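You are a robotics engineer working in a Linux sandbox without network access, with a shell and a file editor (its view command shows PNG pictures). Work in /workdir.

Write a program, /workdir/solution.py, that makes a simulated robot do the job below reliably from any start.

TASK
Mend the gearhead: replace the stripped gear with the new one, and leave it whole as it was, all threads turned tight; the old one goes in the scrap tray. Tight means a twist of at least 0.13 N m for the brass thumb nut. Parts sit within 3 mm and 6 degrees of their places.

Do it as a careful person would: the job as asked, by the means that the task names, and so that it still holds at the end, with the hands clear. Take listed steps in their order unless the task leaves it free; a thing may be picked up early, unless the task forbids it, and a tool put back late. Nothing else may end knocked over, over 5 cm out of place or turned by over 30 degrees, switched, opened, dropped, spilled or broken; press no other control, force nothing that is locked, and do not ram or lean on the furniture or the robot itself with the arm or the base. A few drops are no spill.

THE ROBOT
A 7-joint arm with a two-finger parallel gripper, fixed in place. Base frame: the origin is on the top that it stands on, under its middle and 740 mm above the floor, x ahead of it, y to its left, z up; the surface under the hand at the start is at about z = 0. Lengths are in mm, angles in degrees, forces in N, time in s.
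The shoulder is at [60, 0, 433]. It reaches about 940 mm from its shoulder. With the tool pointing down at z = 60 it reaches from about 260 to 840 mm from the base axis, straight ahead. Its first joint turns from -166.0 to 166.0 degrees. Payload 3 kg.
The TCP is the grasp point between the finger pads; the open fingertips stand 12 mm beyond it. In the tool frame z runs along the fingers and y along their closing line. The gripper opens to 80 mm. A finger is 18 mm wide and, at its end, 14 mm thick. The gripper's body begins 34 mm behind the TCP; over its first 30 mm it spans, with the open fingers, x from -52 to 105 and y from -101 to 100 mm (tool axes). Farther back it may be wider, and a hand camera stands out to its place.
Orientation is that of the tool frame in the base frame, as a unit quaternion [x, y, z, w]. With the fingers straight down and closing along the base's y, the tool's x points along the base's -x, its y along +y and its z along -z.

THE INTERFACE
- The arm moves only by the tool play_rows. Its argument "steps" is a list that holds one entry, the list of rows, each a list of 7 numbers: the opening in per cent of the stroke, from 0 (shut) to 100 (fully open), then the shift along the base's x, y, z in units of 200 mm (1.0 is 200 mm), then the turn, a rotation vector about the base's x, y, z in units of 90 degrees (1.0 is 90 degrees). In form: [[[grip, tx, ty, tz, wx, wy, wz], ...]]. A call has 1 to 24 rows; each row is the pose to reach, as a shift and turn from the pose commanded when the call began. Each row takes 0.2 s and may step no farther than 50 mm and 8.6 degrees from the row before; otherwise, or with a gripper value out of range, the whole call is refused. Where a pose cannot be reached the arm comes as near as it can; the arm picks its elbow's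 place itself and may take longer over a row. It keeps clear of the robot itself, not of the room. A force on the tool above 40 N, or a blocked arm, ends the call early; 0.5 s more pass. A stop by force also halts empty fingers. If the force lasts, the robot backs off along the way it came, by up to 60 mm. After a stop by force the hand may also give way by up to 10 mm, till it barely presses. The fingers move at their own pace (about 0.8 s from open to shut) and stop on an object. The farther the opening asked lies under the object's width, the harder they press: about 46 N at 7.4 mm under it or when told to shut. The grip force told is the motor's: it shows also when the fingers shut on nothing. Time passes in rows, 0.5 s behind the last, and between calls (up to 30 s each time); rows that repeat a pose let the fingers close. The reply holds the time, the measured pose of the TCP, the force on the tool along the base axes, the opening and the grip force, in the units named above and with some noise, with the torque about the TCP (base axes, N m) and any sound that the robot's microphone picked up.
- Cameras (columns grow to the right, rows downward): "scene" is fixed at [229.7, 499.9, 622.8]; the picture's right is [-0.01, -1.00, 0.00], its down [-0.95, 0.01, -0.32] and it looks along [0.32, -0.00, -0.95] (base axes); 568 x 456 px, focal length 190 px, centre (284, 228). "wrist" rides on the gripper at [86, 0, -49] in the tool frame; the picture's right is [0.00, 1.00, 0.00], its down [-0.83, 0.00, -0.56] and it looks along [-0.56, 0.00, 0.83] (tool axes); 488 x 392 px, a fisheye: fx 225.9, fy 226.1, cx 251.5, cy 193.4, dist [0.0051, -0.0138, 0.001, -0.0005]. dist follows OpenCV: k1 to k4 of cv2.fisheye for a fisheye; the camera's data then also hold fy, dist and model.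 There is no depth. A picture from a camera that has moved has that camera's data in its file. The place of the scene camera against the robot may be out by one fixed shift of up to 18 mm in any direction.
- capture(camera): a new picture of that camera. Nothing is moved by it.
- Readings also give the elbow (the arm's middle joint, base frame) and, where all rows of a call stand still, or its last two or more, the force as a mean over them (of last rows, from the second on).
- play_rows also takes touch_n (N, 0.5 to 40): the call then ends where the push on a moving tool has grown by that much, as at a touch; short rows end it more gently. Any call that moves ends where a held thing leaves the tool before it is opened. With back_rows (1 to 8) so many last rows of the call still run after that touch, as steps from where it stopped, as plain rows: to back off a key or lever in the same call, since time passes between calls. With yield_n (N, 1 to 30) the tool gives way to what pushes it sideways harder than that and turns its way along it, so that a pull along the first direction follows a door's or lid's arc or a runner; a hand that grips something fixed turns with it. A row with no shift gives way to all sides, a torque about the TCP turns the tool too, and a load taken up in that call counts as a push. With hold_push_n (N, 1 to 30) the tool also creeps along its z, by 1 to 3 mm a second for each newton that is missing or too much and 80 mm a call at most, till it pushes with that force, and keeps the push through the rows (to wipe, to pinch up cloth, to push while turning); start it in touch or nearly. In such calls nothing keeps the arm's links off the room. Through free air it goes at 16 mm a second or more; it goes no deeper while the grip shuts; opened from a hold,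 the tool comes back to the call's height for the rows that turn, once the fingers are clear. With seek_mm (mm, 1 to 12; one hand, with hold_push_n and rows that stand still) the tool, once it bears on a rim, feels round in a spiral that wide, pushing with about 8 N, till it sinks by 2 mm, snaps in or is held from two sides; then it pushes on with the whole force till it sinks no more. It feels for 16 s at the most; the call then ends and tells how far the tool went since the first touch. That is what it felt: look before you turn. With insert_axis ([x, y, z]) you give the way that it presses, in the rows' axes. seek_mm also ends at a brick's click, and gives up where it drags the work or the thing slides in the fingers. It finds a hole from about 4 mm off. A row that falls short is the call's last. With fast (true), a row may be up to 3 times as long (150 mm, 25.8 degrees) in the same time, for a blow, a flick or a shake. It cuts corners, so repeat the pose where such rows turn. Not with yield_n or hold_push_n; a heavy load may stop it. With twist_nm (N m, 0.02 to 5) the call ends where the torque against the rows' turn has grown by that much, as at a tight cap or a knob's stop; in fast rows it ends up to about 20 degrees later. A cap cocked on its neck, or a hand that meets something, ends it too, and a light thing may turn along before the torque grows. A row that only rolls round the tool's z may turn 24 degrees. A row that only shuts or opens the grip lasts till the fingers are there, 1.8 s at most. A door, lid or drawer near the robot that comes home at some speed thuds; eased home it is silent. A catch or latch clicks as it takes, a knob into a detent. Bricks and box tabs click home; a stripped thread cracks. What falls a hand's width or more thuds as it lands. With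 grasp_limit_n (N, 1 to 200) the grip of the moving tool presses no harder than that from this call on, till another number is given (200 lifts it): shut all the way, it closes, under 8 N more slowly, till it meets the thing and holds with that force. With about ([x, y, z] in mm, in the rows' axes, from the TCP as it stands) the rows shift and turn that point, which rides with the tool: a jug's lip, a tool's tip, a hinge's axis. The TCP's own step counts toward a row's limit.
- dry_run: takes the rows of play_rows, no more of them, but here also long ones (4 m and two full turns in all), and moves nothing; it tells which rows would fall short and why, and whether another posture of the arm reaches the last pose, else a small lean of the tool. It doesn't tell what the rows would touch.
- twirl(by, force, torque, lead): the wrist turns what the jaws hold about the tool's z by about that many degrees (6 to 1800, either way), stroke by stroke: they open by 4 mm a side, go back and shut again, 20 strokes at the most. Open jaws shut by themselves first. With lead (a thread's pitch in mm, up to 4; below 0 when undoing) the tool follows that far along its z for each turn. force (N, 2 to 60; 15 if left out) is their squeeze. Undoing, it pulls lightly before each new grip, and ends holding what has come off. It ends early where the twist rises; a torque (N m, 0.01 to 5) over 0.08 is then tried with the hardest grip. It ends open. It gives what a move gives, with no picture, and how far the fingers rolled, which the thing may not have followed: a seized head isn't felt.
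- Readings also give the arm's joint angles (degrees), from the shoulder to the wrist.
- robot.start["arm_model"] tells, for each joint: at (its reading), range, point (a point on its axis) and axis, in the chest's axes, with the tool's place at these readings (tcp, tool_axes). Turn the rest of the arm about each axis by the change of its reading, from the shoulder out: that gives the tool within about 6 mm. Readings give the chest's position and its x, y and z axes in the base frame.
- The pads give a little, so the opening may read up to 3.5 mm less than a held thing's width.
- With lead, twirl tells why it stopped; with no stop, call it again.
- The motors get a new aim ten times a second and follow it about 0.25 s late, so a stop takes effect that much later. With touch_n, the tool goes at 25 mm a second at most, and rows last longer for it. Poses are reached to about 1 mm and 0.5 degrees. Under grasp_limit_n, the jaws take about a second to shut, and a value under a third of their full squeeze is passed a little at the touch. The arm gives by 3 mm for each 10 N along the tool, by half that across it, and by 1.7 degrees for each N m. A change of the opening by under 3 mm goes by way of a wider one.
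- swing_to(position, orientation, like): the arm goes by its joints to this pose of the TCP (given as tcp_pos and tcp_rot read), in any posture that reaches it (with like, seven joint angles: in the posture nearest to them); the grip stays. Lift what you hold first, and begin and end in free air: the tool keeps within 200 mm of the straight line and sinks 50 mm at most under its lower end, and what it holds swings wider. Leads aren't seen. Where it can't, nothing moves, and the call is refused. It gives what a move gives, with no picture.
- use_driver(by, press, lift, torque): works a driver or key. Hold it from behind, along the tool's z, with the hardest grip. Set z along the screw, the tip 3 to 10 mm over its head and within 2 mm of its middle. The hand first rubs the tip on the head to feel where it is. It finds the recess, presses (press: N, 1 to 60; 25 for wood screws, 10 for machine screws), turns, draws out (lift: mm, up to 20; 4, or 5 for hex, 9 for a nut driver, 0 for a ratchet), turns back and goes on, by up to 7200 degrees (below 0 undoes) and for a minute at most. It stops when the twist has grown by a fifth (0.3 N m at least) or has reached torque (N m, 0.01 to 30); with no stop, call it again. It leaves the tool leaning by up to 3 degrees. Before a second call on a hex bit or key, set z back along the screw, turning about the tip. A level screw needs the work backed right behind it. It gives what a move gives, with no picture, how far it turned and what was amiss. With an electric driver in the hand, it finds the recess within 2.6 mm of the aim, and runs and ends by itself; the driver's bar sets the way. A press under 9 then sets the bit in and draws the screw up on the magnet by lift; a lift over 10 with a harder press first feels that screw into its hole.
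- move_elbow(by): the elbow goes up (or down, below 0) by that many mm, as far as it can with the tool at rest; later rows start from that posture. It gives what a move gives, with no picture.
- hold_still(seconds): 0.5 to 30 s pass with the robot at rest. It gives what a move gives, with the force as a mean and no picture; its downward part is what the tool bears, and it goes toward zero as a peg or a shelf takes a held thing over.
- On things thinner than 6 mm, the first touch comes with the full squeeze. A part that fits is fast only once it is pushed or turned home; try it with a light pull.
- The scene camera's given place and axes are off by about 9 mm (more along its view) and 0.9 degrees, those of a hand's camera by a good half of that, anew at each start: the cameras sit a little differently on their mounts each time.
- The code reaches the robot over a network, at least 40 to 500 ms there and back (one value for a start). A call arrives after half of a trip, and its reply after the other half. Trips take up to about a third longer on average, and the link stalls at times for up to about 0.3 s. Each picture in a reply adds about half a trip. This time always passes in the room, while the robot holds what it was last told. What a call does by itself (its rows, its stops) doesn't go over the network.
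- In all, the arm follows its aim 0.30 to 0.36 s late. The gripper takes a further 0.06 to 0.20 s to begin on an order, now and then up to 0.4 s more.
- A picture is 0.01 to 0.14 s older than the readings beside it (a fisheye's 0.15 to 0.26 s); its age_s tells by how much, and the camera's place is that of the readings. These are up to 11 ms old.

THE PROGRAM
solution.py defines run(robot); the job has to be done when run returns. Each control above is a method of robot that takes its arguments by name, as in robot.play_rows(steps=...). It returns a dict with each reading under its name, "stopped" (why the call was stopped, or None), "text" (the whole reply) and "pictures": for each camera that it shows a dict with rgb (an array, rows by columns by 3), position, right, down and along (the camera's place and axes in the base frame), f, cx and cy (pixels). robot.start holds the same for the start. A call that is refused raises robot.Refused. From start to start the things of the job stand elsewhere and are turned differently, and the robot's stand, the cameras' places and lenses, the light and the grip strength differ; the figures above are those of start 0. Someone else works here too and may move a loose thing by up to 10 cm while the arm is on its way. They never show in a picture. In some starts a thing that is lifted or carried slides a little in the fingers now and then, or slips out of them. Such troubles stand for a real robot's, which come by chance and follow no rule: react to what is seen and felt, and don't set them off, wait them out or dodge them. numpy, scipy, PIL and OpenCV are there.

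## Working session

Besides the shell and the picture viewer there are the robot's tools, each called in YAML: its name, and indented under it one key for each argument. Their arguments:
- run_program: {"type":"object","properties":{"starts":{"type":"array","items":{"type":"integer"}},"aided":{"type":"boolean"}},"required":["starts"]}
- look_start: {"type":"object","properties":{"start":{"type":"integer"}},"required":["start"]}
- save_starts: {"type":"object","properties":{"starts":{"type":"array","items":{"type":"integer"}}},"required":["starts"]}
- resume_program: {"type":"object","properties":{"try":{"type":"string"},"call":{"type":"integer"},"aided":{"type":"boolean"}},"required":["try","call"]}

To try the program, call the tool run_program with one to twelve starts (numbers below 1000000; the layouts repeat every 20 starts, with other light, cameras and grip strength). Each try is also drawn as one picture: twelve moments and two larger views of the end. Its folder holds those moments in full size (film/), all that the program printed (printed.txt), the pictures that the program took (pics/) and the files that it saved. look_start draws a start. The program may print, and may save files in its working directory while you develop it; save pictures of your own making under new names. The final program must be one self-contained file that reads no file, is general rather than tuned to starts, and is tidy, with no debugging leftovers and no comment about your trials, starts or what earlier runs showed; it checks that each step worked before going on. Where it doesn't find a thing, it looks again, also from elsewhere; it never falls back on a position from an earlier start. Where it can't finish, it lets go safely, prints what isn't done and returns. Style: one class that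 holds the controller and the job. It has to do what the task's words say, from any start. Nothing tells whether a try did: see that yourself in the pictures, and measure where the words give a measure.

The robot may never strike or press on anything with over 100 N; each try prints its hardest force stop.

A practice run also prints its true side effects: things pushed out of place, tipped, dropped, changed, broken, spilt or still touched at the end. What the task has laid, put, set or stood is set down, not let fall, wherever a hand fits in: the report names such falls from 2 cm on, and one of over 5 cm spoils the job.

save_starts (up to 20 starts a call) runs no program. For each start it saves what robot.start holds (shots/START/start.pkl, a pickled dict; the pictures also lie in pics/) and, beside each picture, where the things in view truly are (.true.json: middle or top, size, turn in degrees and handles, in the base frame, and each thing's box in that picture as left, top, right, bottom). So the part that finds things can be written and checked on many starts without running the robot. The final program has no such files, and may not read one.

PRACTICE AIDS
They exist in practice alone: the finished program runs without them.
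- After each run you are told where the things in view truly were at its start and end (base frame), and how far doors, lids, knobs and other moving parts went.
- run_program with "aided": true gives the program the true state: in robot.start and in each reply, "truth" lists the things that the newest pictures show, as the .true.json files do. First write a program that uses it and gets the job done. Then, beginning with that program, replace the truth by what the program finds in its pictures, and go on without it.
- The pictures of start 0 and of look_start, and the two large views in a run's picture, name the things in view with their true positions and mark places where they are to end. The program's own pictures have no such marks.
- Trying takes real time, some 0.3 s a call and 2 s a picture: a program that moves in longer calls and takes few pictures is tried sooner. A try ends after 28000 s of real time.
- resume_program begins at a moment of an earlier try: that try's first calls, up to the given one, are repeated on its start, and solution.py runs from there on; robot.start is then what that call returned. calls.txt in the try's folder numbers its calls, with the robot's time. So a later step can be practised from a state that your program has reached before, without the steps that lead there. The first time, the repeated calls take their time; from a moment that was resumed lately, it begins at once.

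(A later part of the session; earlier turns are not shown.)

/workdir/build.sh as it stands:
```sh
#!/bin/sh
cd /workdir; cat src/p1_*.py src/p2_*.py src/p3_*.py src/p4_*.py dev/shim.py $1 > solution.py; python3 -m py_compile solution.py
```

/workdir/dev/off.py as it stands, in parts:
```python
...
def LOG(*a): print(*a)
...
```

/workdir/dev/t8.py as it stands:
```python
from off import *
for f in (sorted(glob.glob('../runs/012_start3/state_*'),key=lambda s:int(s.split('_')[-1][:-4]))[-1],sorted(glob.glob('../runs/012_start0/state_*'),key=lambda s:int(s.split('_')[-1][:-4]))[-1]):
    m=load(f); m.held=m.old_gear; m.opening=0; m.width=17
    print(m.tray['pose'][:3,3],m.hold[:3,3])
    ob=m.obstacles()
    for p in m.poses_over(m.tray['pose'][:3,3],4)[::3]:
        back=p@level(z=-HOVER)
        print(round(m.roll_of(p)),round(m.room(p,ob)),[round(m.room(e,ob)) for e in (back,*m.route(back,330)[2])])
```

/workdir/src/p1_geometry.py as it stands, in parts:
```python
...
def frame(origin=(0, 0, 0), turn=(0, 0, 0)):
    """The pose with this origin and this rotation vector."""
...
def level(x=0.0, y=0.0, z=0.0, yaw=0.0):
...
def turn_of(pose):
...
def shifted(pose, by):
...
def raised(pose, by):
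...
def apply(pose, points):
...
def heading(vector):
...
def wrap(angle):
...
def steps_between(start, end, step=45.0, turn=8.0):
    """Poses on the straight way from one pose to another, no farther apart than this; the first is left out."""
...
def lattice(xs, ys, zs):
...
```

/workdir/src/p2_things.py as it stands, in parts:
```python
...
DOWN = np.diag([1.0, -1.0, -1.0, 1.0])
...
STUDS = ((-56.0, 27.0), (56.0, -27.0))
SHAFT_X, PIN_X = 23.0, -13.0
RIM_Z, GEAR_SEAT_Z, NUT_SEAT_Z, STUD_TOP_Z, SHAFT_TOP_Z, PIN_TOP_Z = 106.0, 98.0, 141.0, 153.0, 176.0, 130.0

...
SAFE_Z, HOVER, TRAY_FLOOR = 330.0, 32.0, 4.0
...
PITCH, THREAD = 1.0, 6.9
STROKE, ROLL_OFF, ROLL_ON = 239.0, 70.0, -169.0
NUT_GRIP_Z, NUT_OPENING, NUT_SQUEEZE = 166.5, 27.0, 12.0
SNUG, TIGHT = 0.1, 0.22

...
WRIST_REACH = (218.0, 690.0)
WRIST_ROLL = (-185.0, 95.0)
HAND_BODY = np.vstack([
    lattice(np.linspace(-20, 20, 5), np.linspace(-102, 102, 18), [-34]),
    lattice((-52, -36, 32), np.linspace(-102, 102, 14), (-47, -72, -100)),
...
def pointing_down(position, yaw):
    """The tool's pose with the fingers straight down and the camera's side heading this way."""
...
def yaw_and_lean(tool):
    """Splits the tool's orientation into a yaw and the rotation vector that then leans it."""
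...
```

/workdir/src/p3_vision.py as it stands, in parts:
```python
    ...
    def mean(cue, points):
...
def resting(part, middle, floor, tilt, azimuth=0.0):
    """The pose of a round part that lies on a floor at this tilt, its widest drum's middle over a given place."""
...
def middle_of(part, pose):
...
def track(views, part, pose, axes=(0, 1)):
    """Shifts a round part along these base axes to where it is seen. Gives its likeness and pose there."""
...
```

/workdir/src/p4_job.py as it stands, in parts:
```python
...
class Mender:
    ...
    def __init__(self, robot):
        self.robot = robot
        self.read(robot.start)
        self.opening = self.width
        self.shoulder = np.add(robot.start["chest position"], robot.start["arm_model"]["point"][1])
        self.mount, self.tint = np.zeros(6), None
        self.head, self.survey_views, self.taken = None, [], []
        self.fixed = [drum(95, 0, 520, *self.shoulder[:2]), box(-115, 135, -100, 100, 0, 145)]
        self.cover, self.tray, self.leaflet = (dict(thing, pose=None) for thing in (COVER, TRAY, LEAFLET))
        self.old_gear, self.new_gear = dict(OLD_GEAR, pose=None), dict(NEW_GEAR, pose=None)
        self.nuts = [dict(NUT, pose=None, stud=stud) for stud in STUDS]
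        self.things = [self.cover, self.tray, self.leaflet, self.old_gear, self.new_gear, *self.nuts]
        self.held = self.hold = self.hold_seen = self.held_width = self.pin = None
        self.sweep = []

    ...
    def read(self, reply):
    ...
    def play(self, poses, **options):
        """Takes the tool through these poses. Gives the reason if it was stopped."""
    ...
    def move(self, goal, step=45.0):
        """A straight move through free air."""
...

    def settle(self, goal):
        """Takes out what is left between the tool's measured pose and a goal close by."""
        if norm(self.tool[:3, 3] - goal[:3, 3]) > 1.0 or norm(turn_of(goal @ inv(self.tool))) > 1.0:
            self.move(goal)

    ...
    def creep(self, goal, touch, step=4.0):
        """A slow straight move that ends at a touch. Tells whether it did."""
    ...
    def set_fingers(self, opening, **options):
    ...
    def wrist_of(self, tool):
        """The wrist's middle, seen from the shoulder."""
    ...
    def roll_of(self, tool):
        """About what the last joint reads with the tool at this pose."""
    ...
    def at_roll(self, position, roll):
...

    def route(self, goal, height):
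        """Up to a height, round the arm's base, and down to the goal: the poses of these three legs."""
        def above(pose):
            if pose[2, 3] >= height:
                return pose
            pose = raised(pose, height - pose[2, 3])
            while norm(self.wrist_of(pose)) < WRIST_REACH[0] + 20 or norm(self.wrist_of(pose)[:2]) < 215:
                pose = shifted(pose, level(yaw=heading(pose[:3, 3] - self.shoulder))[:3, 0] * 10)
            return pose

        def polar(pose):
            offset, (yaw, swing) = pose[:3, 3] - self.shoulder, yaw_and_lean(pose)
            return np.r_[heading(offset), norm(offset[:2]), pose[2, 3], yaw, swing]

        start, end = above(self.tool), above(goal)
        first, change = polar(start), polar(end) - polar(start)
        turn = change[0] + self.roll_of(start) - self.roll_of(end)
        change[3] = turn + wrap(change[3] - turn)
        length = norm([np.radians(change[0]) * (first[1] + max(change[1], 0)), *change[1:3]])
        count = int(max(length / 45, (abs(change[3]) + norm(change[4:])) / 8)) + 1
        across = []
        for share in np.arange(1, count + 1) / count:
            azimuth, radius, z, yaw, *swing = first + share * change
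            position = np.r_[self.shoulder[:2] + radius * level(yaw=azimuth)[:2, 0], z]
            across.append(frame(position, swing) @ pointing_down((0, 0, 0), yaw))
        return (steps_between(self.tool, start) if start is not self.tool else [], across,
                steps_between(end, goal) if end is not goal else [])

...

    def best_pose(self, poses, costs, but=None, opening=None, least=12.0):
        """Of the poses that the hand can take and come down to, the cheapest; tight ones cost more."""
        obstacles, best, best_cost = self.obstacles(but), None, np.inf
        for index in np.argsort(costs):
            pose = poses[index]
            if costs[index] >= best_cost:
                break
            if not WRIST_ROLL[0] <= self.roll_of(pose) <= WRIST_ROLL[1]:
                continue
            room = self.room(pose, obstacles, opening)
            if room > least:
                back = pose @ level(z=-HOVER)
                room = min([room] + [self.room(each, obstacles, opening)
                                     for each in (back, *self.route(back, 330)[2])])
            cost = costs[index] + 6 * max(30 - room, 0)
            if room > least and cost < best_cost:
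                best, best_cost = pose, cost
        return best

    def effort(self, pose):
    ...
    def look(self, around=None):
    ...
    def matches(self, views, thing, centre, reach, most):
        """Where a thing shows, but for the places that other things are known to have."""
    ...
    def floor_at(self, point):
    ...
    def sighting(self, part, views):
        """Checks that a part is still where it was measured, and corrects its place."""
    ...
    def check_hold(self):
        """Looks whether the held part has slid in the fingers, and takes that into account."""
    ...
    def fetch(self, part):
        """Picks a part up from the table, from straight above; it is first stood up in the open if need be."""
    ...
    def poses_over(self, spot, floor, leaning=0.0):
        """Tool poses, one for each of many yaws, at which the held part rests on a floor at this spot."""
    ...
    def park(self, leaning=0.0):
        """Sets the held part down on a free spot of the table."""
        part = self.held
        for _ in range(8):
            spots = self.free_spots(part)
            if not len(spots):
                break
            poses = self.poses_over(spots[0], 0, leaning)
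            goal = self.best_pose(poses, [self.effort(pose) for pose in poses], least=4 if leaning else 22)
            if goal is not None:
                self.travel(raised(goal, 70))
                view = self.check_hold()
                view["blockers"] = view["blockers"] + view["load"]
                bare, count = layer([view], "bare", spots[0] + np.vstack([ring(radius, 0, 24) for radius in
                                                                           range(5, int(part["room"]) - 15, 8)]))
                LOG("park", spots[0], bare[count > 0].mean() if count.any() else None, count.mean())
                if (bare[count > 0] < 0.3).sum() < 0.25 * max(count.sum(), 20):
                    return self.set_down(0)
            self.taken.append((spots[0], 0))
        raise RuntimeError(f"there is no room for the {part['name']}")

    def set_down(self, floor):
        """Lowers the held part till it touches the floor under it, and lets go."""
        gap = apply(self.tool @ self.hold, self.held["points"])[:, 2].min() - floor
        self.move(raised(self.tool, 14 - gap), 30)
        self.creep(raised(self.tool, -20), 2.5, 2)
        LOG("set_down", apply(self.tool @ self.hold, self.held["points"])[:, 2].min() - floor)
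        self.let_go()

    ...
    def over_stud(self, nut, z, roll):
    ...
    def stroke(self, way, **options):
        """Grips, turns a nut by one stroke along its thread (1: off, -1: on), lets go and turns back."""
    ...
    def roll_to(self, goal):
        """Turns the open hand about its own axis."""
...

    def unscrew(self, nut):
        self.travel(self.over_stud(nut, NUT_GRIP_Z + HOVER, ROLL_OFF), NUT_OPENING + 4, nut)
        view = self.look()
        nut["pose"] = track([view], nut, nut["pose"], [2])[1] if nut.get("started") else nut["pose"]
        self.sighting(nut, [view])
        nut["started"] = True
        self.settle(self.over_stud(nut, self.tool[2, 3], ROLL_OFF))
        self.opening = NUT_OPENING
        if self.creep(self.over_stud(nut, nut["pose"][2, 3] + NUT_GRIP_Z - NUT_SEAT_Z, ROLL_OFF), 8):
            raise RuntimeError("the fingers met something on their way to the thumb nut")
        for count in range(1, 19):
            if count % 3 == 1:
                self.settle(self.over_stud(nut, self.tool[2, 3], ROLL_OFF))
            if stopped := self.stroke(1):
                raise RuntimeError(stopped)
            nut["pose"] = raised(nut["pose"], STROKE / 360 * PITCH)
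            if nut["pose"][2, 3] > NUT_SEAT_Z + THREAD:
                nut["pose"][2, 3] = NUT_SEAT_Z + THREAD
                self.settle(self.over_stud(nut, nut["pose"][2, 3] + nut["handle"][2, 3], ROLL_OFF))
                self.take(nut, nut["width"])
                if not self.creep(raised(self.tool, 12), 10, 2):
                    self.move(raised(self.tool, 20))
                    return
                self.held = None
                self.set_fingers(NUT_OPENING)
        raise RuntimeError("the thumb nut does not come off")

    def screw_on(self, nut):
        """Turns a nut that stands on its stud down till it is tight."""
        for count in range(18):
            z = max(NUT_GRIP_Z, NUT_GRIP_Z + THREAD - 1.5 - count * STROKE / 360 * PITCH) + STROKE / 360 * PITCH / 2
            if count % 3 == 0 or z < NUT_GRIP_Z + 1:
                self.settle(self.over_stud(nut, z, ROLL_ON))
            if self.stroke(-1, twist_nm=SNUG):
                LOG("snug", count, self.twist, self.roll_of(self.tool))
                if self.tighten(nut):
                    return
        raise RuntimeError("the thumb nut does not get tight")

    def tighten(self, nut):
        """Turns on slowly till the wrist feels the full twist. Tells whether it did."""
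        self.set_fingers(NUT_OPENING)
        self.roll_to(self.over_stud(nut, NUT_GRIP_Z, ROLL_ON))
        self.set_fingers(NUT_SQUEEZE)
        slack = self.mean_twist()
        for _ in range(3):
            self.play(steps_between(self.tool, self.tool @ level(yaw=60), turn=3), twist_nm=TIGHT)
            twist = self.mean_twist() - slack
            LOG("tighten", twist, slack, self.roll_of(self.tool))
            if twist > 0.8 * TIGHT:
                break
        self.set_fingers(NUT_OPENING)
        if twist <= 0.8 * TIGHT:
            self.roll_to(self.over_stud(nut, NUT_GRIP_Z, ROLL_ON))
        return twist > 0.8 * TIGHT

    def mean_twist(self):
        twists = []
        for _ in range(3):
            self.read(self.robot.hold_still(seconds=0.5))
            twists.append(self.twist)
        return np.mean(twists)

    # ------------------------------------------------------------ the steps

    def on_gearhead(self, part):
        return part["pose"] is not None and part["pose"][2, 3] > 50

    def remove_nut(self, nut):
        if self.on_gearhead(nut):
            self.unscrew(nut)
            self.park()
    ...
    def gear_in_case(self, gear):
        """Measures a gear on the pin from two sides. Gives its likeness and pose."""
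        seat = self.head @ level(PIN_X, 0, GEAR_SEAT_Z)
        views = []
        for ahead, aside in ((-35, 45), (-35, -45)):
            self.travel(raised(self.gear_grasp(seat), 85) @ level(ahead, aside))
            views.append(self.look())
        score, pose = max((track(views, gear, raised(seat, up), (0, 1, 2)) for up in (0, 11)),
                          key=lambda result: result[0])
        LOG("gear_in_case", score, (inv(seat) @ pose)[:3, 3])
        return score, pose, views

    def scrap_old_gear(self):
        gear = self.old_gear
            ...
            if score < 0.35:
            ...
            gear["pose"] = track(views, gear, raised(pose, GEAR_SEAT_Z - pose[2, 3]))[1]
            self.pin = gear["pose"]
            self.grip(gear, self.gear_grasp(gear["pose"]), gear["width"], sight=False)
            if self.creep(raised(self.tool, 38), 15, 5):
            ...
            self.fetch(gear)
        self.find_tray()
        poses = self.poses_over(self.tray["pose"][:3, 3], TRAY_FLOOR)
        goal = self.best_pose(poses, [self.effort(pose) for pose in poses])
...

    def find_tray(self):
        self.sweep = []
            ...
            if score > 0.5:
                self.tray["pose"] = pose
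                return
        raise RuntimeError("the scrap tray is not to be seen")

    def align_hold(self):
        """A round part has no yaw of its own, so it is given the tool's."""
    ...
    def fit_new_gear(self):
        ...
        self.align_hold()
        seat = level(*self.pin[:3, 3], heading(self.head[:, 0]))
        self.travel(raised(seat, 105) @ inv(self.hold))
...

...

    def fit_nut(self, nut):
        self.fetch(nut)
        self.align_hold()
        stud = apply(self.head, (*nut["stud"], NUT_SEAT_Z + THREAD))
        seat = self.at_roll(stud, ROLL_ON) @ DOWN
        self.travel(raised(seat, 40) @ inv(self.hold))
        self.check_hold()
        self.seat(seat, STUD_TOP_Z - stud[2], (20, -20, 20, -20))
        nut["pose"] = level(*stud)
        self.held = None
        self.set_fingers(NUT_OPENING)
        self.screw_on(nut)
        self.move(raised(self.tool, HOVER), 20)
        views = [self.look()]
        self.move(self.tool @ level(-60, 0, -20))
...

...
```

```bash
cd /workdir && python3 - <<'E'
p='src/p2_things.py'; s=open(p).read()
s=s.replace("SHAFT_X, PIN_X = 23.0, -13.0","SHAFT_X, PIN_X = 23.0, -13.5").replace("153.0, 176.0, 130.0","153.0, 176.0, 132.5")
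s=s.replace("SNUG, TIGHT = 0.1, 0.22","SNUG, TIGHT = 0.1, 0.24")
open(p,'w').write(s)
p='src/p4_job.py'; s=open(p).read()
def sub(a,b,new):
    global s
    i=s.index(a); j=s.index(b,i); s=s[:i]+new+s[j:]
sub("    def route(self","    def best_pose(",'''    def within_reach(self, pose):
        """The pose, shifted toward or away from the arm's base as far as the arm's reach calls for."""
        wrist = self.wrist_of(pose)
        low, high = np.sqrt((np.add(WRIST_REACH, (12, -12)) ** 2 - wrist[2] ** 2).clip(min=190 ** 2))
        out = norm(wrist[:2])
        return shifted(pose, np.r_[wrist[:2] / out * (np.clip(out, low, high) - out), 0])

    def climb_from(self, pose, height):
        """The poses from this one up to a height."""
        rise = height - pose[2, 3]
        return [pose] + [self.within_reach(each) for each in steps_between(pose, raised(pose, rise), 30) if rise > 0]

    def route(self, goal, height):
        """Up to a height, round the arm's base, and down to the goal: the poses of these three legs."""
        def polar(pose):
            offset, (yaw, swing) = pose[:3, 3] - self.shoulder, yaw_and_lean(pose)
            return np.r_[heading(offset), norm(offset[:2]), pose[2, 3], yaw, swing]

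        up, down = self.climb_from(self.tool, height), self.climb_from(goal, height)[::-1]
        first, change = polar(up[-1]), polar(down[0]) - polar(up[-1])
        turn = change[0] + self.roll_of(up[-1]) - self.roll_of(down[0])
        change[3] = turn + wrap(change[3] - turn)
        length = norm([np.radians(change[0]) * (first[1] + max(change[1], 0)), *change[1:3]])
        count = int(max(length / 42, (abs(change[3]) + norm(change[4:])) / 7.9)) + 1
        across = []
        for share in np.arange(1, count) / count:
            azimuth, radius, z, yaw, *swing = first + share * change
            position = np.r_[self.shoulder[:2] + radius * level(yaw=azimuth)[:2, 0], z]
            across.append(self.within_reach(frame(position, swing) @ pointing_down((0, 0, 0), yaw)))
        return up, [up[-1], *across, down[0]], down

    def follow(self, way):
        poses = [pose for start, end in zip(way, way[1:]) for pose in steps_between(start, end)]
        if stopped := self.play(poses + way[-1:] * 2):
            raise RuntimeError(stopped)

    def travel(self, goal, opening=None, target=None):
        """Goes to a pose by the lowest route that keeps clear of all things but the target."""
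        self.opening = self.opening if opening is None else opening
        obstacles, others = self.obstacles(), self.obstacles(but=target)
        here, there = self.room(self.tool, obstacles), self.room(goal, others)
        askew = abs(self.joints[2]) > ELBOW_ASKEW and goal[2, 3] < 120 and norm(self.tool - goal) > 60
        for height in (380,) if askew else (0, 90, 150, 200, 240, 280, 330, 380):
            up, across, down = self.route(goal, height)
            margin = 20 if height else min(20, here - 1, there - 1)
            closely = [pose for start, end in zip(across, across[1:]) for pose in steps_between(start, end, 15)]
            if (all(self.room(pose, obstacles) > margin for pose in closely)
                    and all(self.room(pose, obstacles) > min(here, 8) - 3 for pose in up)
                    and all(self.room(pose, others) > min(there, 8) - 3 for pose in down)):
                break
        else:
            raise RuntimeError("there is no clear way for the hand")
        if askew:
            self.follow(up + across[1:])
            self.raise_elbow()
            self.follow([self.tool] + down[1:])
        else:
            self.follow(up + across[1:] + down[1:])

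    def raise_elbow(self):
        """Brings the elbow back over the line from the shoulder to the hand, so that the forearm comes from above."""
        _, lift, _, bend, _, pitch, _ = self.joints
        like = [float(heading(self.wrist_of(self.tool))), lift, 0, bend, 0, pitch, float(self.roll_of(self.tool))]
        LOG("elbow", self.joints)
        self.read(self.robot.swing_to(position=self.tool[:3, 3].tolist(), like=like,
                                      orientation=Rotation.from_matrix(self.tool[:3, :3]).as_quat().tolist()))
        LOG("elbow", self.joints)

''')
s=s.replace('''                back = pose @ level(z=-HOVER)
                room = min([room] + [self.room(each, obstacles, opening)
                                     for each in (back, *self.route(back, 330)[2])])
''','''                way_out = self.climb_from(pose @ level(z=-HOVER), SAFE_Z)
                room = min([room] + [self.room(each, obstacles, opening) for each in way_out])
''')
sub("    def screw_on(","    # ------------------------------------------------------------ the steps",'''    def screw_on(self, nut):
        """Turns a nut that stands on its stud down till it is tight."""
        for count in range(18):
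            z = NUT_GRIP_Z + max(THREAD - 1.5 - count * STROKE / 360 * PITCH, 0.3)
            self.settle(self.over_stud(nut, z, ROLL_ON), 1.5)
            if self.stroke(-1, twist_nm=SNUG):
                LOG("snug", count, self.twist, self.roll_of(self.tool))
                if self.tighten(nut):
                    return
                self.roll_to(self.over_stud(nut, z, ROLL_ON))
        raise RuntimeError("the thumb nut does not get tight")

    def tighten(self, nut):
        """Turns on in small steps with the hardest grip, feeling the twist at each. Tells whether it got tight."""
        self.set_fingers(NUT_OPENING)
        if self.roll_of(self.tool) > ROLL_OFF - 120:
            self.roll_to(self.over_stud(nut, NUT_GRIP_Z, ROLL_OFF - 120))
        self.settle(level(*nut["pose"][:2, 3], NUT_GRIP_Z) @ frame(turn=turn_of(self.tool)))
        self.set_fingers(0, grasp_limit_n=nut["squeeze"])
        twists, tight = [0.0] * 6, False
        while not tight and len(twists) < 26 and (len(twists) < 12 or np.mean(twists[-3:]) > 0.05):
            self.move(self.tool @ level(yaw=6))
            twists.append(self.twist)
            tight = np.mean(twists[-2:]) > TIGHT or np.mean(twists[-6:]) > 0.8 * TIGHT
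        LOG("tighten", tight, twists[6:])
        self.set_fingers(NUT_OPENING)
        return tight

''')
s=s.replace('''    def settle(self, goal):''','''    def settle(self, goal, within=1.0):''').replace("> 1.0 or norm(turn_of(goal @ inv(self.tool))) > 1.0:","> within or norm(turn_of(goal @ inv(self.tool))) > within:")
s=s.replace('''            if count % 3 == 1:
                self.settle(self.over_stud(nut, self.tool[2, 3], ROLL_OFF))
''','''            self.settle(self.over_stud(nut, nut["pose"][2, 3] + NUT_GRIP_Z - NUT_SEAT_Z, ROLL_OFF), 1.5)
''')
s=s.replace('''            self.pin = gear["pose"]
''','').replace("seat = level(*self.pin[:3, 3], heading(self.head[:, 0]))","seat = self.head @ level(PIN_X, 0, GEAR_SEAT_Z)").replace(" = self.pin = None"," = None")
sub("        self.find_tray()\n        poses","    def find_tray(",'''        self.lay_in_tray()
        view = self.find_tray()
        score, gear["pose"] = track([view], gear, resting(gear, middle_of(gear, gear["pose"]), TRAY_FLOOR, 0))
        LOG("in tray", score, (inv(self.tray["pose"]) @ gear["pose"])[:3, 3])
        if score < 0.3 or not self.floor_at(gear["pose"][:3, 3]):
            raise RuntimeError("the stripped gear is not in the tray")

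    def lay_in_tray(self):
        for _ in range(4):
            self.find_tray()
            tray, poses, costs = self.tray["pose"], [], []
            for spot in lattice((0, -22, 22), (0, -14, 14), [0]):
                for leaning in (0, -10, 10):
                    poses += self.poses_over(apply(tray, spot), TRAY_FLOOR, leaning)
                    costs += [self.effort(pose) + 3 * norm(spot) + 12 * abs(leaning) for pose in poses[len(costs):]]
            goal = self.best_pose(poses, costs)
            if goal is None:
                raise RuntimeError("the hand cannot get into the tray")
            self.travel(self.within_reach(raised(goal, 90)))
            score, pose = self.matches([self.check_hold()], self.tray, tray[:3, 3], 140, 1)[0]
            LOG("tray again", score, (pose - tray)[:2, 3])
            if norm(pose[:2, 3] - tray[:2, 3]) < 15:
                return self.set_down(goal, TRAY_FLOOR)
        raise RuntimeError("the scrap tray does not stay put")

''')
s=s.replace('''                self.tray["pose"] = pose
                return
''','''                self.tray["pose"] = pose
                return view
''')
s=s.replace("return self.set_down(0)","return self.set_down(goal, 0)")
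s=s.replace('''    def set_down(self, floor):
        """Lowers the held part till it touches the floor under it, and lets go."""
        gap = apply(self.tool @ self.hold, self.held["points"])[:, 2].min() - floor
        self.move(raised(self.tool, 14 - gap), 30)
''','''    def set_down(self, goal, floor):
        """Lowers the held part over a goal till it touches the floor there, and lets go."""
        gap = apply(goal @ self.hold, self.held["points"])[:, 2].min() - floor
        self.move(raised(goal, 14 - gap), 30)
''')
sub("    def fit_nut(","        self.screw_on(nut)\n",'''    def fit_nut(self, nut):
        stud = apply(self.head, (*nut["stud"], NUT_SEAT_Z + THREAD))
        if self.on_gearhead(nut):
            self.reach_for_nut(nut, ROLL_ON)
        else:
            self.fetch(nut)
            self.align_hold()
            seat = self.at_roll(stud, ROLL_ON) @ DOWN
            self.travel(raised(seat, 40) @ inv(self.hold))
            self.check_hold()
            self.seat(seat, STUD_TOP_Z - stud[2], (20, -20, 20, -20))
            nut["pose"], self.held = level(*stud), None
            self.set_fingers(NUT_OPENING)
''')
sub("    def unscrew(","        for count in range(1, 19):",'''    def reach_for_nut(self, nut, roll):
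        """Brings the open fingers down round a nut on its stud."""
        self.travel(self.over_stud(nut, NUT_GRIP_Z + HOVER, roll), NUT_OPENING + 4, nut)
        view = self.look()
        nut["pose"] = track([view], nut, nut["pose"], [2])[1] if nut.get("turned") else nut["pose"]
        self.sighting(nut, [view])
        nut["turned"], self.opening = True, NUT_OPENING
        self.settle(self.over_stud(nut, self.tool[2, 3], roll))
        if self.creep(self.over_stud(nut, nut["pose"][2, 3] + NUT_GRIP_Z - NUT_SEAT_Z, roll), 8):
            raise RuntimeError("the fingers met something on their way to the thumb nut")

    def unscrew(self, nut):
        self.reach_for_nut(nut, ROLL_OFF)
''')
s=s.replace("for count in range(1, 19):","for _ in range(18):")
open(p,'w').write(s)
p='src/p2_things.py'; s=open(p).read()
s=s.replace("WRIST_ROLL = (-185.0, 95.0)\n","WRIST_ROLL = (-185.0, 95.0)\nELBOW_ASKEW = 35.0\n")
open(p,'w').write(s)
E
./build.sh; cd dev; sed -i 's/m.route(back,330)\[2\]/m.climb_from(back,330)/' t8.py; python3 t8.py | sed -n '2,3p;11,12p'
```

```text
-122 26 [34, 34, 36, 52, 60, 75, 82, 82, 78, 70, 70]
-167 28 [34, 34, 36, 52, 73, 79, 82, 82, 78, 70, 70]
-109 -199 [-122, -122, 35, 52, 71, 82, 96, 113, 120, 120, 120]
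-154 -193 [-116, -116, 35, 52, 80, 87, 109, 120, 120, 120, 120]
```

run_program:
  starts: [0,1,2,3,6,7,8,10,11,12,13,14]
  aided: true

```text
start 0: the program ran to its end; ended at 707 s after 272 calls; force stops 0; side effects: none; picture: runs/014_start0/film.png
truly, at the start (base frame, mm): steel output gear middle [270.0, 457.0, 134.0], turned -90.0 degrees; new gear middle [509.0, 240.0, 17.0], turned -29.0 degrees; gearhead cover middle [270.0, 480.0, 130.0], turned -90.0 degrees; brass thumb nut middle [297.0, 536.0, 153.0], turned -90.0 degrees; brass thumb nut middle [243.0, 424.0, 153.0], turned -90.0 degrees; scrap tray top [310.0, 730.0, 4.0], turned -90.0 degrees; gearhead case middle [270.0, 480.0, 83.0], turned -90.0 degrees; mounting block middle [90.0, 620.0, 10.0], turned -77.0 degrees; leaflet middle [483.0, 536.0, 133.0], turned -90.0 degrees; scrap tray middle [310.0, 730.0, 20.0], turned -90.0 degrees
truly, at the end (base frame, mm): steel output gear middle [270.0, 457.0, 134.0], turned -90.0 degrees; gearhead cover middle [270.0, 481.0, 130.0], turned -91.0 degrees; brass thumb nut middle [297.0, 536.0, 153.0], turned -49.0 degrees; brass thumb nut middle [243.0, 424.0, 153.0], turned 77.0 degrees; stripped gear middle [309.0, 708.0, 21.0], turned -44.0 degrees; scrap tray top [310.0, 730.0, 4.0], turned -90.0 degrees; gearhead case middle [270.0, 480.0, 83.0], turned -90.0 degrees; leaflet middle [483.0, 536.0, 133.0], turned -90.0 degrees; mounting block middle [90.0, 620.0, 10.0], turned -77.0 degrees; scrap tray middle [310.0, 730.0, 20.0], turned -90.0 degrees
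Trying to fit the new gear: the new gear is not where it was.
The gearhead is mended.
sim 706 s, real 1132 s, cpu 69

start 1: the program ran to its end; ended at 57 s after 21 calls; force stops 0; side effects: none; picture: runs/014_start1/film.png
truly, at the start (base frame, mm): steel output gear middle [270.0, 407.0, 134.0], turned -90.0 degrees; new gear middle [378.0, 393.0, 17.0], turned 160.0 degrees; gearhead cover middle [270.0, 430.0, 130.0], turned -90.0 degrees; brass thumb nut middle [297.0, 486.0, 153.0], turned -90.0 degrees; brass thumb nut middle [243.0, 374.0, 153.0], turned -90.0 degrees; scrap tray top [310.0, 680.0, 4.0], turned -90.0 degrees
truly, at the end (base frame, mm): steel output gear middle [270.0, 407.0, 134.0], turned -90.0 degrees; new gear middle [378.0, 393.0, 17.0], turned 160.0 degrees; gearhead cover middle [270.0, 430.0, 130.0], turned -90.0 degrees; brass thumb nut middle [297.0, 486.0, 153.0], turned -90.0 degrees; brass thumb nut middle [243.0, 374.0, 153.0], turned -90.0 degrees; scrap tray top [310.0, 680.0, 4.0], turned -90.0 degrees; gearhead case middle [270.0, 430.0, 83.0], turned -90.0 degrees; leaflet middle [527.0, 412.0, 133.0], turned -90.0 degrees; scrap tray middle [310.0, 680.0, 20.0], turned -90.0 degrees; mounting block middle [90.0, 570.0, 10.0], turned -77.0 degrees
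Trying to take off the first thumb nut: the thumb nut is not where it was.
Trying to take off the first thumb nut: the thumb nut is not where it was.
Trying to take off the first thumb nut: the thumb nut is not where it was.
Not done: take off the first thumb nut; take off the second thumb nut; take off the cover; put the stripped gear in the scrap tray; fit the new gear; put the cover back; tighten the first thumb nut; tighten the second thumb nut
sim 57 s, real 118 s, cpu 22

start 2: the program ran to its end; ended at 478 s after 158 calls; force stops 1, the hardest at 40 N; side effects: none; picture: runs/014_start2/film.png
truly, at the start (base frame, mm): steel output gear middle [357.0, -270.0, 134.0], turned -180.0 degrees; new gear middle [320.0, -124.0, 17.0], turned 149.0 degrees; gearhead cover middle [380.0, -270.0, 130.0], turned 180.0 degrees; brass thumb nut middle [436.0, -297.0, 153.0], turned -180.0 degrees; brass thumb nut middle [324.0, -243.0, 153.0], turned -180.0 degrees; scrap tray top [630.0, -310.0, 4.0], turned 180.0 degrees; gearhead case middle [380.0, -270.0, 83.0], turned -180.0 degrees; leaflet middle [499.0, -506.0, 133.0], turned -174.0 degrees
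truly, at the end (base frame, mm): steel output gear middle [346.0, -277.0, 140.0], turned -168.0 degrees; gearhead cover middle [331.0, -100.0, 27.0], turned 8.0 degrees; brass thumb nut middle [609.0, -176.0, 12.0], turned -141.0 degrees; brass thumb nut middle [445.0, -24.0, 12.0], turned -120.0 degrees; stripped gear middle [627.0, -310.0, 21.0], turned 145.0 degrees; scrap tray top [630.0, -310.0, 4.0], turned -180.0 degrees; mounting block middle [520.0, -90.0, 10.0], turned -167.0 degrees; gearhead case middle [380.0, -270.0, 83.0], turned -180.0 degrees
Trying to take off the cover: the cover has left the fingers.
Trying to fit the new gear: there is no place to look from.
Trying to fit the new gear: there is no place to look from.
Trying to fit the new gear: there is no place to look from.
Not done: fit the new gear; put the cover back; tighten the first thumb nut; tighten the second thumb nut
sim 478 s, real 748 s, cpu 110

start 3: the program ran to its end; ended at 130 s after 42 calls; force stops 0; side effects: rw nut0 is still touched; picture: runs/014_start3/film.png
truly, at the start (base frame, mm): steel output gear middle [493.0, 220.0, 134.0], turned 0.0 degrees; new gear middle [689.0, 122.0, 17.0], turned 161.0 degrees; gearhead cover middle [470.0, 220.0, 130.0], turned 0.0 degrees; brass thumb nut middle [414.0, 247.0, 153.0], turned 0.0 degrees; brass thumb nut middle [526.0, 193.0, 153.0], turned 0.0 degrees; scrap tray top [220.0, 260.0, 4.0], turned 0.0 degrees; gearhead case middle [470.0, 220.0, 83.0], turned 0.0 degrees; leaflet middle [535.0, 469.0, 133.0], turned 2.0 degrees; scrap tray middle [220.0, 260.0, 20.0], turned 0.0 degrees
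truly, at the end (base frame, mm): steel output gear middle [493.0, 220.0, 134.0], turned 0.0 degrees; new gear middle [689.0, 122.0, 17.0], turned 161.0 degrees; gearhead cover middle [470.0, 220.0, 130.0], turned 0.0 degrees; brass thumb nut middle [445.0, 30.0, 367.0], turned -24.0 degrees; brass thumb nut middle [526.0, 194.0, 153.0], turned 0.0 degrees; scrap tray top [220.0, 260.0, 4.0], turned 0.0 degrees; gearhead case middle [470.0, 220.0, 83.0], turned 0.0 degrees; mounting block middle [330.0, 40.0, 10.0], turned 13.0 degrees
Trying to take off the first thumb nut: it found no way there; nothing moved.
Trying to take off the first thumb nut: it found no way there; nothing moved.
Trying to take off the first thumb nut: it found no way there; nothing moved.
Taking the hand clear: it found no way there; nothing moved.
Not done: take off the first thumb nut; take off the second thumb nut; take off the cover; put the stripped gear in the scrap tray; fit the new gear; put the cover back; tighten the first thumb nut; tighten the second thumb nut
sim 130 s, real 259 s, cpu 23

start 6: the program ran to its end; ended at 926 s after 396 calls; force stops 0; side effects: none; picture: runs/014_start6/film.png
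truly, at the start (base frame, mm): steel output gear middle [320.0, 457.0, 134.0], turned -90.0 degrees; new gear middle [399.0, 318.0, 18.0], turned -73.0 degrees; gearhead cover middle [320.0, 480.0, 130.0], turned -90.0 degrees; brass thumb nut middle [347.0, 536.0, 153.0], turned -90.0 degrees; brass thumb nut middle [293.0, 424.0, 153.0], turned -90.0 degrees; scrap tray top [360.0, 730.0, 4.0], turned -90.0 degrees; dirty worm wheel middle [220.0, 160.0, 14.0], turned -77.0 degrees; leaflet middle [576.0, 426.0, 133.0], turned -88.0 degrees
truly, at the end (base frame, mm): steel output gear middle [320.0, 457.0, 134.0], turned -90.0 degrees; gearhead cover middle [321.0, 480.0, 130.0], turned -90.0 degrees; brass thumb nut middle [347.0, 536.0, 153.0], turned -76.0 degrees; brass thumb nut middle [293.0, 424.0, 153.0], turned 40.0 degrees; stripped gear middle [365.0, 707.0, 21.0], turned 15.0 degrees; scrap tray top [360.0, 730.0, 4.0], turned -90.0 degrees; gearhead case middle [320.0, 480.0, 83.0], turned -90.0 degrees; mounting block middle [140.0, 620.0, 10.0], turned -77.0 degrees; leaflet middle [576.0, 426.0, 133.0], turned -88.0 degrees; scrap tray middle [360.0, 730.0, 20.0], turned -90.0 degrees; dirty worm wheel middle [220.0, 160.0, 14.0], turned -77.0 degrees
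Trying to fit the new gear: the new gear would not stand up.
The gearhead is mended.
sim 926 s, real 1432 s, cpu 103

start 7: the program ran to its end; ended at 443 s after 169 calls; force stops 0; side effects: none; picture: runs/014_start7/film.png
truly, at the start (base frame, mm): steel output gear middle [220.0, 457.0, 134.0], turned -90.0 degrees; new gear middle [332.0, 577.0, 17.0], turned -176.0 degrees; gearhead cover middle [220.0, 480.0, 130.0], turned -90.0 degrees; brass thumb nut middle [247.0, 536.0, 153.0], turned -90.0 degrees; brass thumb nut middle [193.0, 424.0, 153.0], turned -90.0 degrees; scrap tray top [260.0, 730.0, 4.0], turned -90.0 degrees; gearhead case middle [220.0, 480.0, 83.0], turned -90.0 degrees; mounting block middle [40.0, 620.0, 10.0], turned -77.0 degrees; scrap tray middle [260.0, 730.0, 20.0], turned -90.0 degrees
truly, at the end (base frame, mm): steel output gear middle [220.0, 457.0, 134.0], turned -90.0 degrees; new gear middle [220.0, 494.0, 115.0], turned -70.0 degrees; gearhead cover middle [-75.0, 336.0, 24.0], turned -45.0 degrees; brass thumb nut middle [45.0, 515.0, 12.0], turned -78.0 degrees; brass thumb nut middle [14.0, 441.0, 12.0], turned -77.0 degrees; stripped gear middle [260.0, 706.0, 21.0], turned -76.0 degrees; scrap tray top [260.0, 730.0, 4.0], turned -90.0 degrees; dirty worm wheel middle [120.0, 160.0, 14.0], turned -77.0 degrees
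Trying to put the cover back: it found no way there; nothing moved.
Trying to put the cover back: it found no way there; nothing moved.
Trying to put the cover back: it found no way there; nothing moved.
Not done: put the cover back; tighten the first thumb nut; tighten the second thumb nut
sim 442 s, real 694 s, cpu 57

start 8: the program ran to its end; ended at 642 s after 270 calls; force stops 0; side effects: none; picture: runs/014_start8/film.png
truly, at the start (base frame, mm): steel output gear middle [478.0, 26.0, 134.0], turned -135.0 degrees; new gear middle [395.0, 160.0, 17.0], turned 84.0 degrees; gearhead cover middle [495.0, 43.0, 130.0], turned -135.0 degrees; brass thumb nut middle [554.0, 63.0, 153.0], turned -135.0 degrees; brass thumb nut middle [436.0, 22.0, 153.0], turned -135.0 degrees; scrap tray top [700.0, 191.0, 4.0], turned -135.0 degrees; leaflet middle [642.0, -120.0, 133.0], turned -135.0 degrees; gearhead case middle [495.0, 43.0, 83.0], turned -135.0 degrees
truly, at the end (base frame, mm): steel output gear middle [478.0, 25.0, 134.0], turned -134.0 degrees; gearhead cover middle [495.0, 42.0, 130.0], turned -134.0 degrees; brass thumb nut middle [553.0, 63.0, 153.0], turned 95.0 degrees; brass thumb nut middle [436.0, 22.0, 153.0], turned -26.0 degrees; stripped gear middle [702.0, 190.0, 21.0], turned -45.0 degrees; scrap tray top [700.0, 191.0, 4.0], turned -135.0 degrees; gearhead case middle [495.0, 42.0, 83.0], turned -135.0 degrees; mounting block middle [467.0, 269.0, 10.0], turned -122.0 degrees; leaflet middle [642.0, -120.0, 133.0], turned -135.0 degrees; dirty worm wheel middle [198.0, -113.0, 14.0], turned -122.0 degrees; scrap tray middle [700.0, 191.0, 20.0], turned -135.0 degrees
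The gearhead is mended.
sim 642 s, real 1148 s, cpu 55

start 10: the program ran to its end; ended at 691 s after 278 calls; force stops 0; side effects: none; picture: runs/014_start10/film.png
truly, at the start (base frame, mm): steel output gear middle [270.0, 407.0, 134.0], turned -90.0 degrees; new gear middle [263.0, 153.0, 17.0], turned -99.0 degrees; gearhead cover middle [270.0, 430.0, 130.0], turned -90.0 degrees; brass thumb nut middle [297.0, 486.0, 153.0], turned -90.0 degrees; brass thumb nut middle [243.0, 374.0, 153.0], turned -90.0 degrees; scrap tray top [310.0, 680.0, 4.0], turned -90.0 degrees; gearhead case middle [270.0, 430.0, 83.0], turned -90.0 degrees; mounting block middle [90.0, 570.0, 10.0], turned -77.0 degrees; scrap tray middle [310.0, 680.0, 20.0], turned -90.0 degrees
truly, at the end (base frame, mm): steel output gear middle [270.0, 406.0, 134.0], turned -89.0 degrees; gearhead cover middle [270.0, 430.0, 130.0], turned -89.0 degrees; brass thumb nut middle [297.0, 486.0, 153.0], turned -48.0 degrees; brass thumb nut middle [243.0, 374.0, 153.0], turned 92.0 degrees; stripped gear middle [310.0, 679.0, 21.0], turned -30.0 degrees; scrap tray top [310.0, 680.0, 4.0], turned -90.0 degrees; gearhead case middle [270.0, 430.0, 83.0], turned -90.0 degrees; mounting block middle [90.0, 570.0, 10.0], turned -77.0 degrees; leaflet middle [525.0, 367.0, 133.0], turned -91.0 degrees; scrap tray middle [310.0, 680.0, 20.0], turned -90.0 degrees
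Trying to put the cover back: the cover is not where it was.
Trying to put the cover back: it found no way there; nothing moved.
The gearhead is mended.
sim 691 s, real 1133 s, cpu 60

start 11: the program ran to its end; ended at 357 s after 136 calls; force stops 0; side effects: none; picture: runs/014_start11/film.png
truly, at the start (base frame, mm): steel output gear middle [514.0, 132.0, 134.0], turned -135.0 degrees; new gear middle [430.0, 279.0, 17.0], turned 101.0 degrees; gearhead cover middle [530.0, 149.0, 130.0], turned -135.0 degrees; brass thumb nut middle [589.0, 169.0, 153.0], turned -135.0 degrees; brass thumb nut middle [472.0, 128.0, 153.0], turned -135.0 degrees; scrap tray top [735.0, 297.0, 4.0], turned -135.0 degrees; leaflet middle [646.0, -36.0, 133.0], turned -137.0 degrees; gearhead case middle [530.0, 149.0, 83.0], turned -135.0 degrees; dirty worm wheel middle [233.0, -7.0, 14.0], turned -122.0 degrees
truly, at the end (base frame, mm): steel output gear middle [473.0, 172.0, 22.0], turned -146.0 degrees; new gear middle [430.0, 279.0, 17.0], turned 101.0 degrees; gearhead cover middle [298.0, 193.0, 22.0], turned -13.0 degrees; brass thumb nut middle [342.0, 243.0, 12.0], turned -51.0 degrees; brass thumb nut middle [355.0, 333.0, 12.0], turned -59.0 degrees; stripped gear middle [540.0, 159.0, 115.0], turned -157.0 degrees; scrap tray top [735.0, 297.0, 4.0], turned -135.0 degrees; gearhead case middle [530.0, 149.0, 83.0], turned -135.0 degrees; dirty worm wheel middle [233.0, -7.0, 14.0], turned -122.0 degrees; mounting block middle [502.0, 375.0, 10.0], turned -122.0 degrees
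Trying to take off the cover: the cover has left the fingers.
Trying to take off the cover: there is no place to look from.
Trying to take off the cover: there is no place to look from.
Not done: take off the cover; put the stripped gear in the scrap tray; fit the new gear; put the cover back; tighten the first thumb nut; tighten the second thumb nut
sim 356 s, real 628 s, cpu 70

start 12: the program ran to its end; ended at 331 s after 117 calls; force stops 0; side effects: none; picture: runs/014_start12/film.png
truly, at the start (base frame, mm): steel output gear middle [270.0, 457.0, 134.0], turned -90.0 degrees; new gear middle [396.0, 356.0, 17.0], turned -122.0 degrees; gearhead cover middle [270.0, 480.0, 130.0], turned -90.0 degrees; brass thumb nut middle [297.0, 536.0, 153.0], turned -90.0 degrees; brass thumb nut middle [243.0, 424.0, 153.0], turned -90.0 degrees; scrap tray top [310.0, 730.0, 4.0], turned -90.0 degrees; gearhead case middle [270.0, 480.0, 83.0], turned -90.0 degrees; mounting block middle [90.0, 620.0, 10.0], turned -77.0 degrees
truly, at the end (base frame, mm): steel output gear middle [270.0, 456.0, 134.0], turned -90.0 degrees; new gear middle [379.0, 407.0, 17.0], turned -121.0 degrees; gearhead cover middle [-25.0, 365.0, 24.0], turned -60.0 degrees; brass thumb nut middle [80.0, 454.0, 12.0], turned -61.0 degrees; brass thumb nut middle [50.0, 529.0, 12.0], turned -41.0 degrees; stripped gear middle [310.0, 705.0, 21.0], turned -75.0 degrees; scrap tray top [310.0, 730.0, 4.0], turned -90.0 degrees; gearhead case middle [270.0, 480.0, 83.0], turned -90.0 degrees; leaflet middle [539.0, 480.0, 133.0], turned -90.0 degrees; dirty worm wheel middle [170.0, 160.0, 14.0], turned -77.0 degrees
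Trying to fit the new gear: the new gear is not where it was.
Trying to fit the new gear: the new gear lies where the hand cannot take it.
Trying to fit the new gear: the new gear lies where the hand cannot take it.
Not done: fit the new gear; put the cover back; tighten the first thumb nut; tighten the second thumb nut
sim 331 s, real 574 s, cpu 55

start 13: the program ran to its end; ended at 326 s after 110 calls; force stops 0; side effects: none; picture: runs/014_start13/film.png
truly, at the start (base frame, mm): steel output gear middle [478.0, 26.0, 134.0], turned -135.0 degrees; new gear middle [267.0, -51.0, 17.0], turned 20.0 degrees; gearhead cover middle [495.0, 43.0, 130.0], turned -135.0 degrees; brass thumb nut middle [554.0, 63.0, 153.0], turned -135.0 degrees; brass thumb nut middle [436.0, 22.0, 153.0], turned -135.0 degrees; scrap tray top [700.0, 191.0, 4.0], turned -135.0 degrees; gearhead case middle [495.0, 43.0, 83.0], turned -135.0 degrees; mounting block middle [467.0, 269.0, 10.0], turned -122.0 degrees
truly, at the end (base frame, mm): steel output gear middle [443.0, 74.0, 22.0], turned -128.0 degrees; new gear middle [267.0, -51.0, 17.0], turned 20.0 degrees; gearhead cover middle [346.0, 165.0, 27.0], turned -164.0 degrees; brass thumb nut middle [340.0, 333.0, 10.0], turned 146.0 degrees; stripped gear middle [503.0, 54.0, 119.0], turned -173.0 degrees; scrap tray top [700.0, 191.0, 4.0], turned -135.0 degrees; dirty worm wheel middle [198.0, -113.0, 14.0], turned -122.0 degrees; leaflet middle [574.0, -200.0, 133.0], turned -124.0 degrees; gearhead case middle [496.0, 41.0, 88.0], turned -135.0 degrees
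Trying to take off the second thumb nut: the thumb nut has left the fingers.
Trying to take off the cover: the cover has left the fingers.
Trying to take off the cover: there is no place to look from.
Trying to take off the cover: there is no place to look from.
Not done: take off the cover; put the stripped gear in the scrap tray; fit the new gear; put the cover back; tighten the first thumb nut; tighten the second thumb nut
sim 326 s, real 568 s, cpu 50

start 14: the program ran to its end; ended at 380 s after 146 calls; force stops 0; side effects: none; picture: runs/014_start14/film.png
truly, at the start (base frame, mm): steel output gear middle [170.0, 457.0, 134.0], turned -90.0 degrees; new gear middle [325.0, 229.0, 17.0], turned -131.0 degrees; gearhead cover middle [170.0, 480.0, 130.0], turned -90.0 degrees; brass thumb nut middle [197.0, 536.0, 153.0], turned -90.0 degrees; brass thumb nut middle [143.0, 424.0, 153.0], turned -90.0 degrees; scrap tray top [210.0, 730.0, 4.0], turned -90.0 degrees; mounting block middle [-10.0, 620.0, 10.0], turned -77.0 degrees
truly, at the end (base frame, mm): steel output gear middle [170.0, 456.0, 134.0], turned -90.0 degrees; new gear middle [170.0, 493.0, 115.0], turned -140.0 degrees; gearhead cover middle [-111.0, 350.0, 24.0], turned -45.0 degrees; brass thumb nut middle [-20.0, 455.0, 12.0], turned -53.0 degrees; brass thumb nut middle [-51.0, 529.0, 12.0], turned -45.0 degrees; stripped gear middle [209.0, 731.0, 21.0], turned -45.0 degrees; scrap tray top [210.0, 730.0, 4.0], turned -90.0 degrees; dirty worm wheel middle [70.0, 160.0, 14.0], turned -77.0 degrees; gearhead case middle [170.0, 480.0, 83.0], turned -90.0 degrees
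Trying to put the cover back: it found no way there; nothing moved.
Trying to put the cover back: it found no way there; nothing moved.
Trying to put the cover back: it found no way there; nothing moved.
Not done: put the cover back; tighten the first thumb nut; tighten the second thumb nut
sim 379 s, real 642 s, cpu 47
```

```bash
cd /workdir; for s in 2 11 13; do echo == $s; sed -n '/take off the cover/,$p' runs/014_start$s/log.txt | head -7 | cut -c1-140; n=$(grep -m1 'take off the cover' runs/014_start$s/log.txt | tr -d '[' | cut -d' ' -f1); awk -v n=$n '$1>n+2 && $1<=n+12 && $2!="pic"' runs/014_start$s/trace.txt | sed 's/stopped in row/SR/' | cut -c1-250; done; grep -h "TRUE" runs/014_start*/log.txt | wc -l
```

```text
== 2
[64 227s p11] STEP take off the cover
[67 236s p12] sighting cover 0.871 [ 379.57 -269.84  106.  ] [-0.12  0.53  0.  ]
[73 247s p13]   TRUE in hand cover [ -0.3 -23.   24.4] 0
[76 254s p14] slide cover [-0.24  0.13  0.08] [-0.07 -0.02  0.05]
[76 254s p14] park [669.57 -54.84   0.  ] 0.549 0.379
[77 260s p14]   TRUE in hand cover [  0.  -23.9  27.5] 0
[79 262s p15] slide cover [-0.75 -0.12  2.81] [-0.1  -0.19  0.67]
68 play_ 2  t 237.5 [357.0, -269.8, 187.6] yaw -89.8 [-0.2 -0. ] F [0.1, 0.8, 0.1] Tz -0.02 w 46.0 0.0 j [-12, 8, -28, 156, 12, 18, -141]  
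69 play_ 9 {'touch_n': 8} t 240.3 [356.9, -269.7, 156.1] yaw -90.3 [ 0.3 -0.3] F [0.3, 0.0, 0.6] Tz 0.02 w 46.0 0.0 j [-18, 14, -20, 154, 24, 13, -149]  
70 play_ 2  t 241.6 [356.7, -269.8, 154.9] yaw -89.8 [-0.   0.2] F [-0.8, -0.5, 0.5] Tz -0.02 w 46.0 0.0 j [-17, 15, -20, 154, 23, 13, -149]  
71 play_ 3 {'grasp_limit_n': 200} t 243.2 [356.5, -269.7, 154.9] yaw -89.8 [-0.  0.] F [-0.2, 0.1, 0.49] Tz 0.02 w 31.6 43.0 j [-17, 15, -20, 154, 23, 13, -149]  
73 play_ 11 {'touch_n': 15} t 247.0 [357.1, -270.4, 204.5] yaw -89.8 [-0.   0.2] F [0.2, -0.5, -2.7] Tz -0.01 w 31.6 43.4 j [-11, 4, -30, 156, 6, 21, -137]  
74 play_ 4  t 248.7 [356.4, -269.3, 249.7] yaw -89.8 [-0.   0.2] F [0.2, -0.5, -2.7] Tz -0.02 w 31.6 43.1 j [-12, -5, -31, 156, -6, 29, -128]  
75 play_ 17  t 253.5 [650.0, -67.3, 119.7] yaw -60.0 [0.2 0.1] F [0.16, -0.1, -2.83] Tz 0.0 w 31.6 43.1 j [4, 38, -10, 115, 14, 28, -136]  
== 11
[65 214s p11] STEP take off the cover
[68 222s p12] sighting cover 0.825 [528.6  149.23 106.  ] [-0.94  0.3   0.  ]
[74 232s p13]   TRUE in hand cover [  1.9 -23.6  24.6] 0
[76 237s p13]   TRUE in hand cover [  9.7  74.2 141.5] 173
[76 237s p13] TROUBLE the cover has left the fingers
[78 241s p13] STEP take off the cover
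[82 247s p15] locate cover 0.110 [337.54 283.62   2.49] 7.685 []
69 play_ 2  t 223.2 [512.0, 132.5, 187.8] yaw -44.9 [-0.  0.] F [-1.3, 0.6, 0.1] Tz -0.02 w 45.4 0.1 j [40, 16, -22, 142, 15, 23, -129]  
70 play_ 9 {'touch_n': 8} t 225.7 [513.1, 132.2, 156.1] yaw -45.3 [ 0. -0.] F [0.1, 0.3, 0.0] Tz -0.01 w 45.4 0.1 j [37, 21, -18, 141, 19, 20, -132]  
71 play_ 2  t 226.8 [512.9, 133.9, 155.0] yaw -44.8 [-0.1  0. ] F [1.5, -0.2, 0.2] Tz 0.0 w 45.4 0.0 j [37, 21, -17, 141, 19, 19, -132]  
72 play_ 3 {'grasp_limit_n': 200} t 228.3 [512.8, 133.8, 155.0] yaw -44.8 [-0.  -0.1] F [-0.23, -0.24, 0.58] Tz 0.04 w 31.8 42.8 j [37, 21, -17, 141, 19, 19, -132]  
74 play_ 11 {'touch_n': 15} t 231.7 [513.1, 133.6, 204.7] yaw -44.8 [-0.2  0.2] F [-1.4, 0.5, -2.7] Tz 0.01 w 31.8 42.6 j [43, 14, -24, 142, 13, 26, -128]  
75 play_ 4  t 233.2 [511.6, 133.7, 250.5] yaw -44.8 [-0.2  0.2] F [-0.4, 0.3, -2.7] Tz 0.0 w 31.8 43.2 j [44, 6, -27, 143, 5, 32, -122]  
76 play_ 20  t 236.8 [370.1, 157.1, 172.4] yaw -125.9 [-0.3 -0.7] F [0.1, -0.4, 0.5] Tz -0.01 w 0.1 33.3 j [53, 5, -24, 165, 9, 10, -33] SR 13: the held thing left the tool; the commanded pose is now the measured on 
77 play_ 3  t 238.5 [370.3, 157.0, 172.5] yaw -125.9 [-0.3 -0.7] F [0.25, -0.2, -0.04] Tz 0.03 w 30.0 0.1 j [53, 5, -24, 165, 9, 10, -33]  heard: thud
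== 13
[75 240s p12] STEP take off the cover
[78 250s p13] sighting cover 0.818 [494.06  43.68 106.  ] [-0.26  0.64  0.  ]
[84 261s p14]   TRUE in hand cover [  1.3 -22.9  24.1] 0
[86 266s p14]   TRUE in hand cover [-31.3  38.5 134.6] 159
[86 266s p14] TROUBLE the cover has left the fingers
[88 271s p14] STEP take off the cover
[92 276s p16] locate cover 0.120 [291.3  162.62  -5.23] 4.477 [(np.float64(0.642), 90), (np.float64(0.642), 90), (np.float64(0.61), 78), (np
79 play_ 2  t 251.4 [477.5, 27.3, 187.0] yaw -44.9 [-0.  0.] F [-0.5, 0.0, -0.4] Tz -0.03 w 46.0 0.1 j [12, 9, -7, 153, 4, 18, -134]  
80 play_ 9 {'touch_n': 8} t 254.0 [477.7, 30.0, 156.1] yaw -45.5 [ 0.1 -0. ] F [0.1, -0.1, -0.1] Tz -0.01 w 46.0 0.0 j [11, 15, -5, 152, 6, 14, -135]  
81 play_ 2  t 255.2 [477.7, 27.7, 154.0] yaw -44.9 [ 0.1 -0. ] F [0.4, -0.1, -0.7] Tz 0.0 w 46.0 0.2 j [10, 15, -5, 152, 6, 13, -136]  
82 play_ 3 {'grasp_limit_n': 200} t 257.1 [477.6, 27.7, 153.9] yaw -45.0 [ 0.1 -0. ] F [-0.26, -0.02, 0.39] Tz -0.03 w 31.7 41.4 j [10, 15, -5, 152, 6, 13, -136]  
84 play_ 11 {'touch_n': 15} t 260.7 [476.9, 27.7, 204.1] yaw -44.9 [-0.  0.] F [1.5, -0.1, -3.7] Tz 0.0 w 31.7 41.3 j [11, 6, -7, 153, 2, 21, -133]  
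85 play_ 4  t 262.3 [478.5, 27.8, 250.6] yaw -44.9 [-0.1  0. ] F [0.0, -0.4, -2.9] Tz -0.04 w 31.7 40.5 j [11, -2, -8, 153, -1, 30, -131]  
86 play_ 20  t 266.3 [350.1, 115.6, 161.6] yaw -136.5 [-0.   0.1] F [-0.5, -0.5, 0.4] Tz 0.05 w 0.0 31.9 j [21, 4, 1, 170, -1, 6, -21] SR 14: the held thing left the tool; the commanded pose is now the measured on heard: thud
87 play_ 3  t 268.1 [350.7, 115.4, 161.4] yaw -136.2 [-0.   0.1] F [-0.06, 0.0, -0.28] Tz -0.01 w 30.0 0.0 j [20, 4, 1, 170, -1, 6, -21]  
95
```

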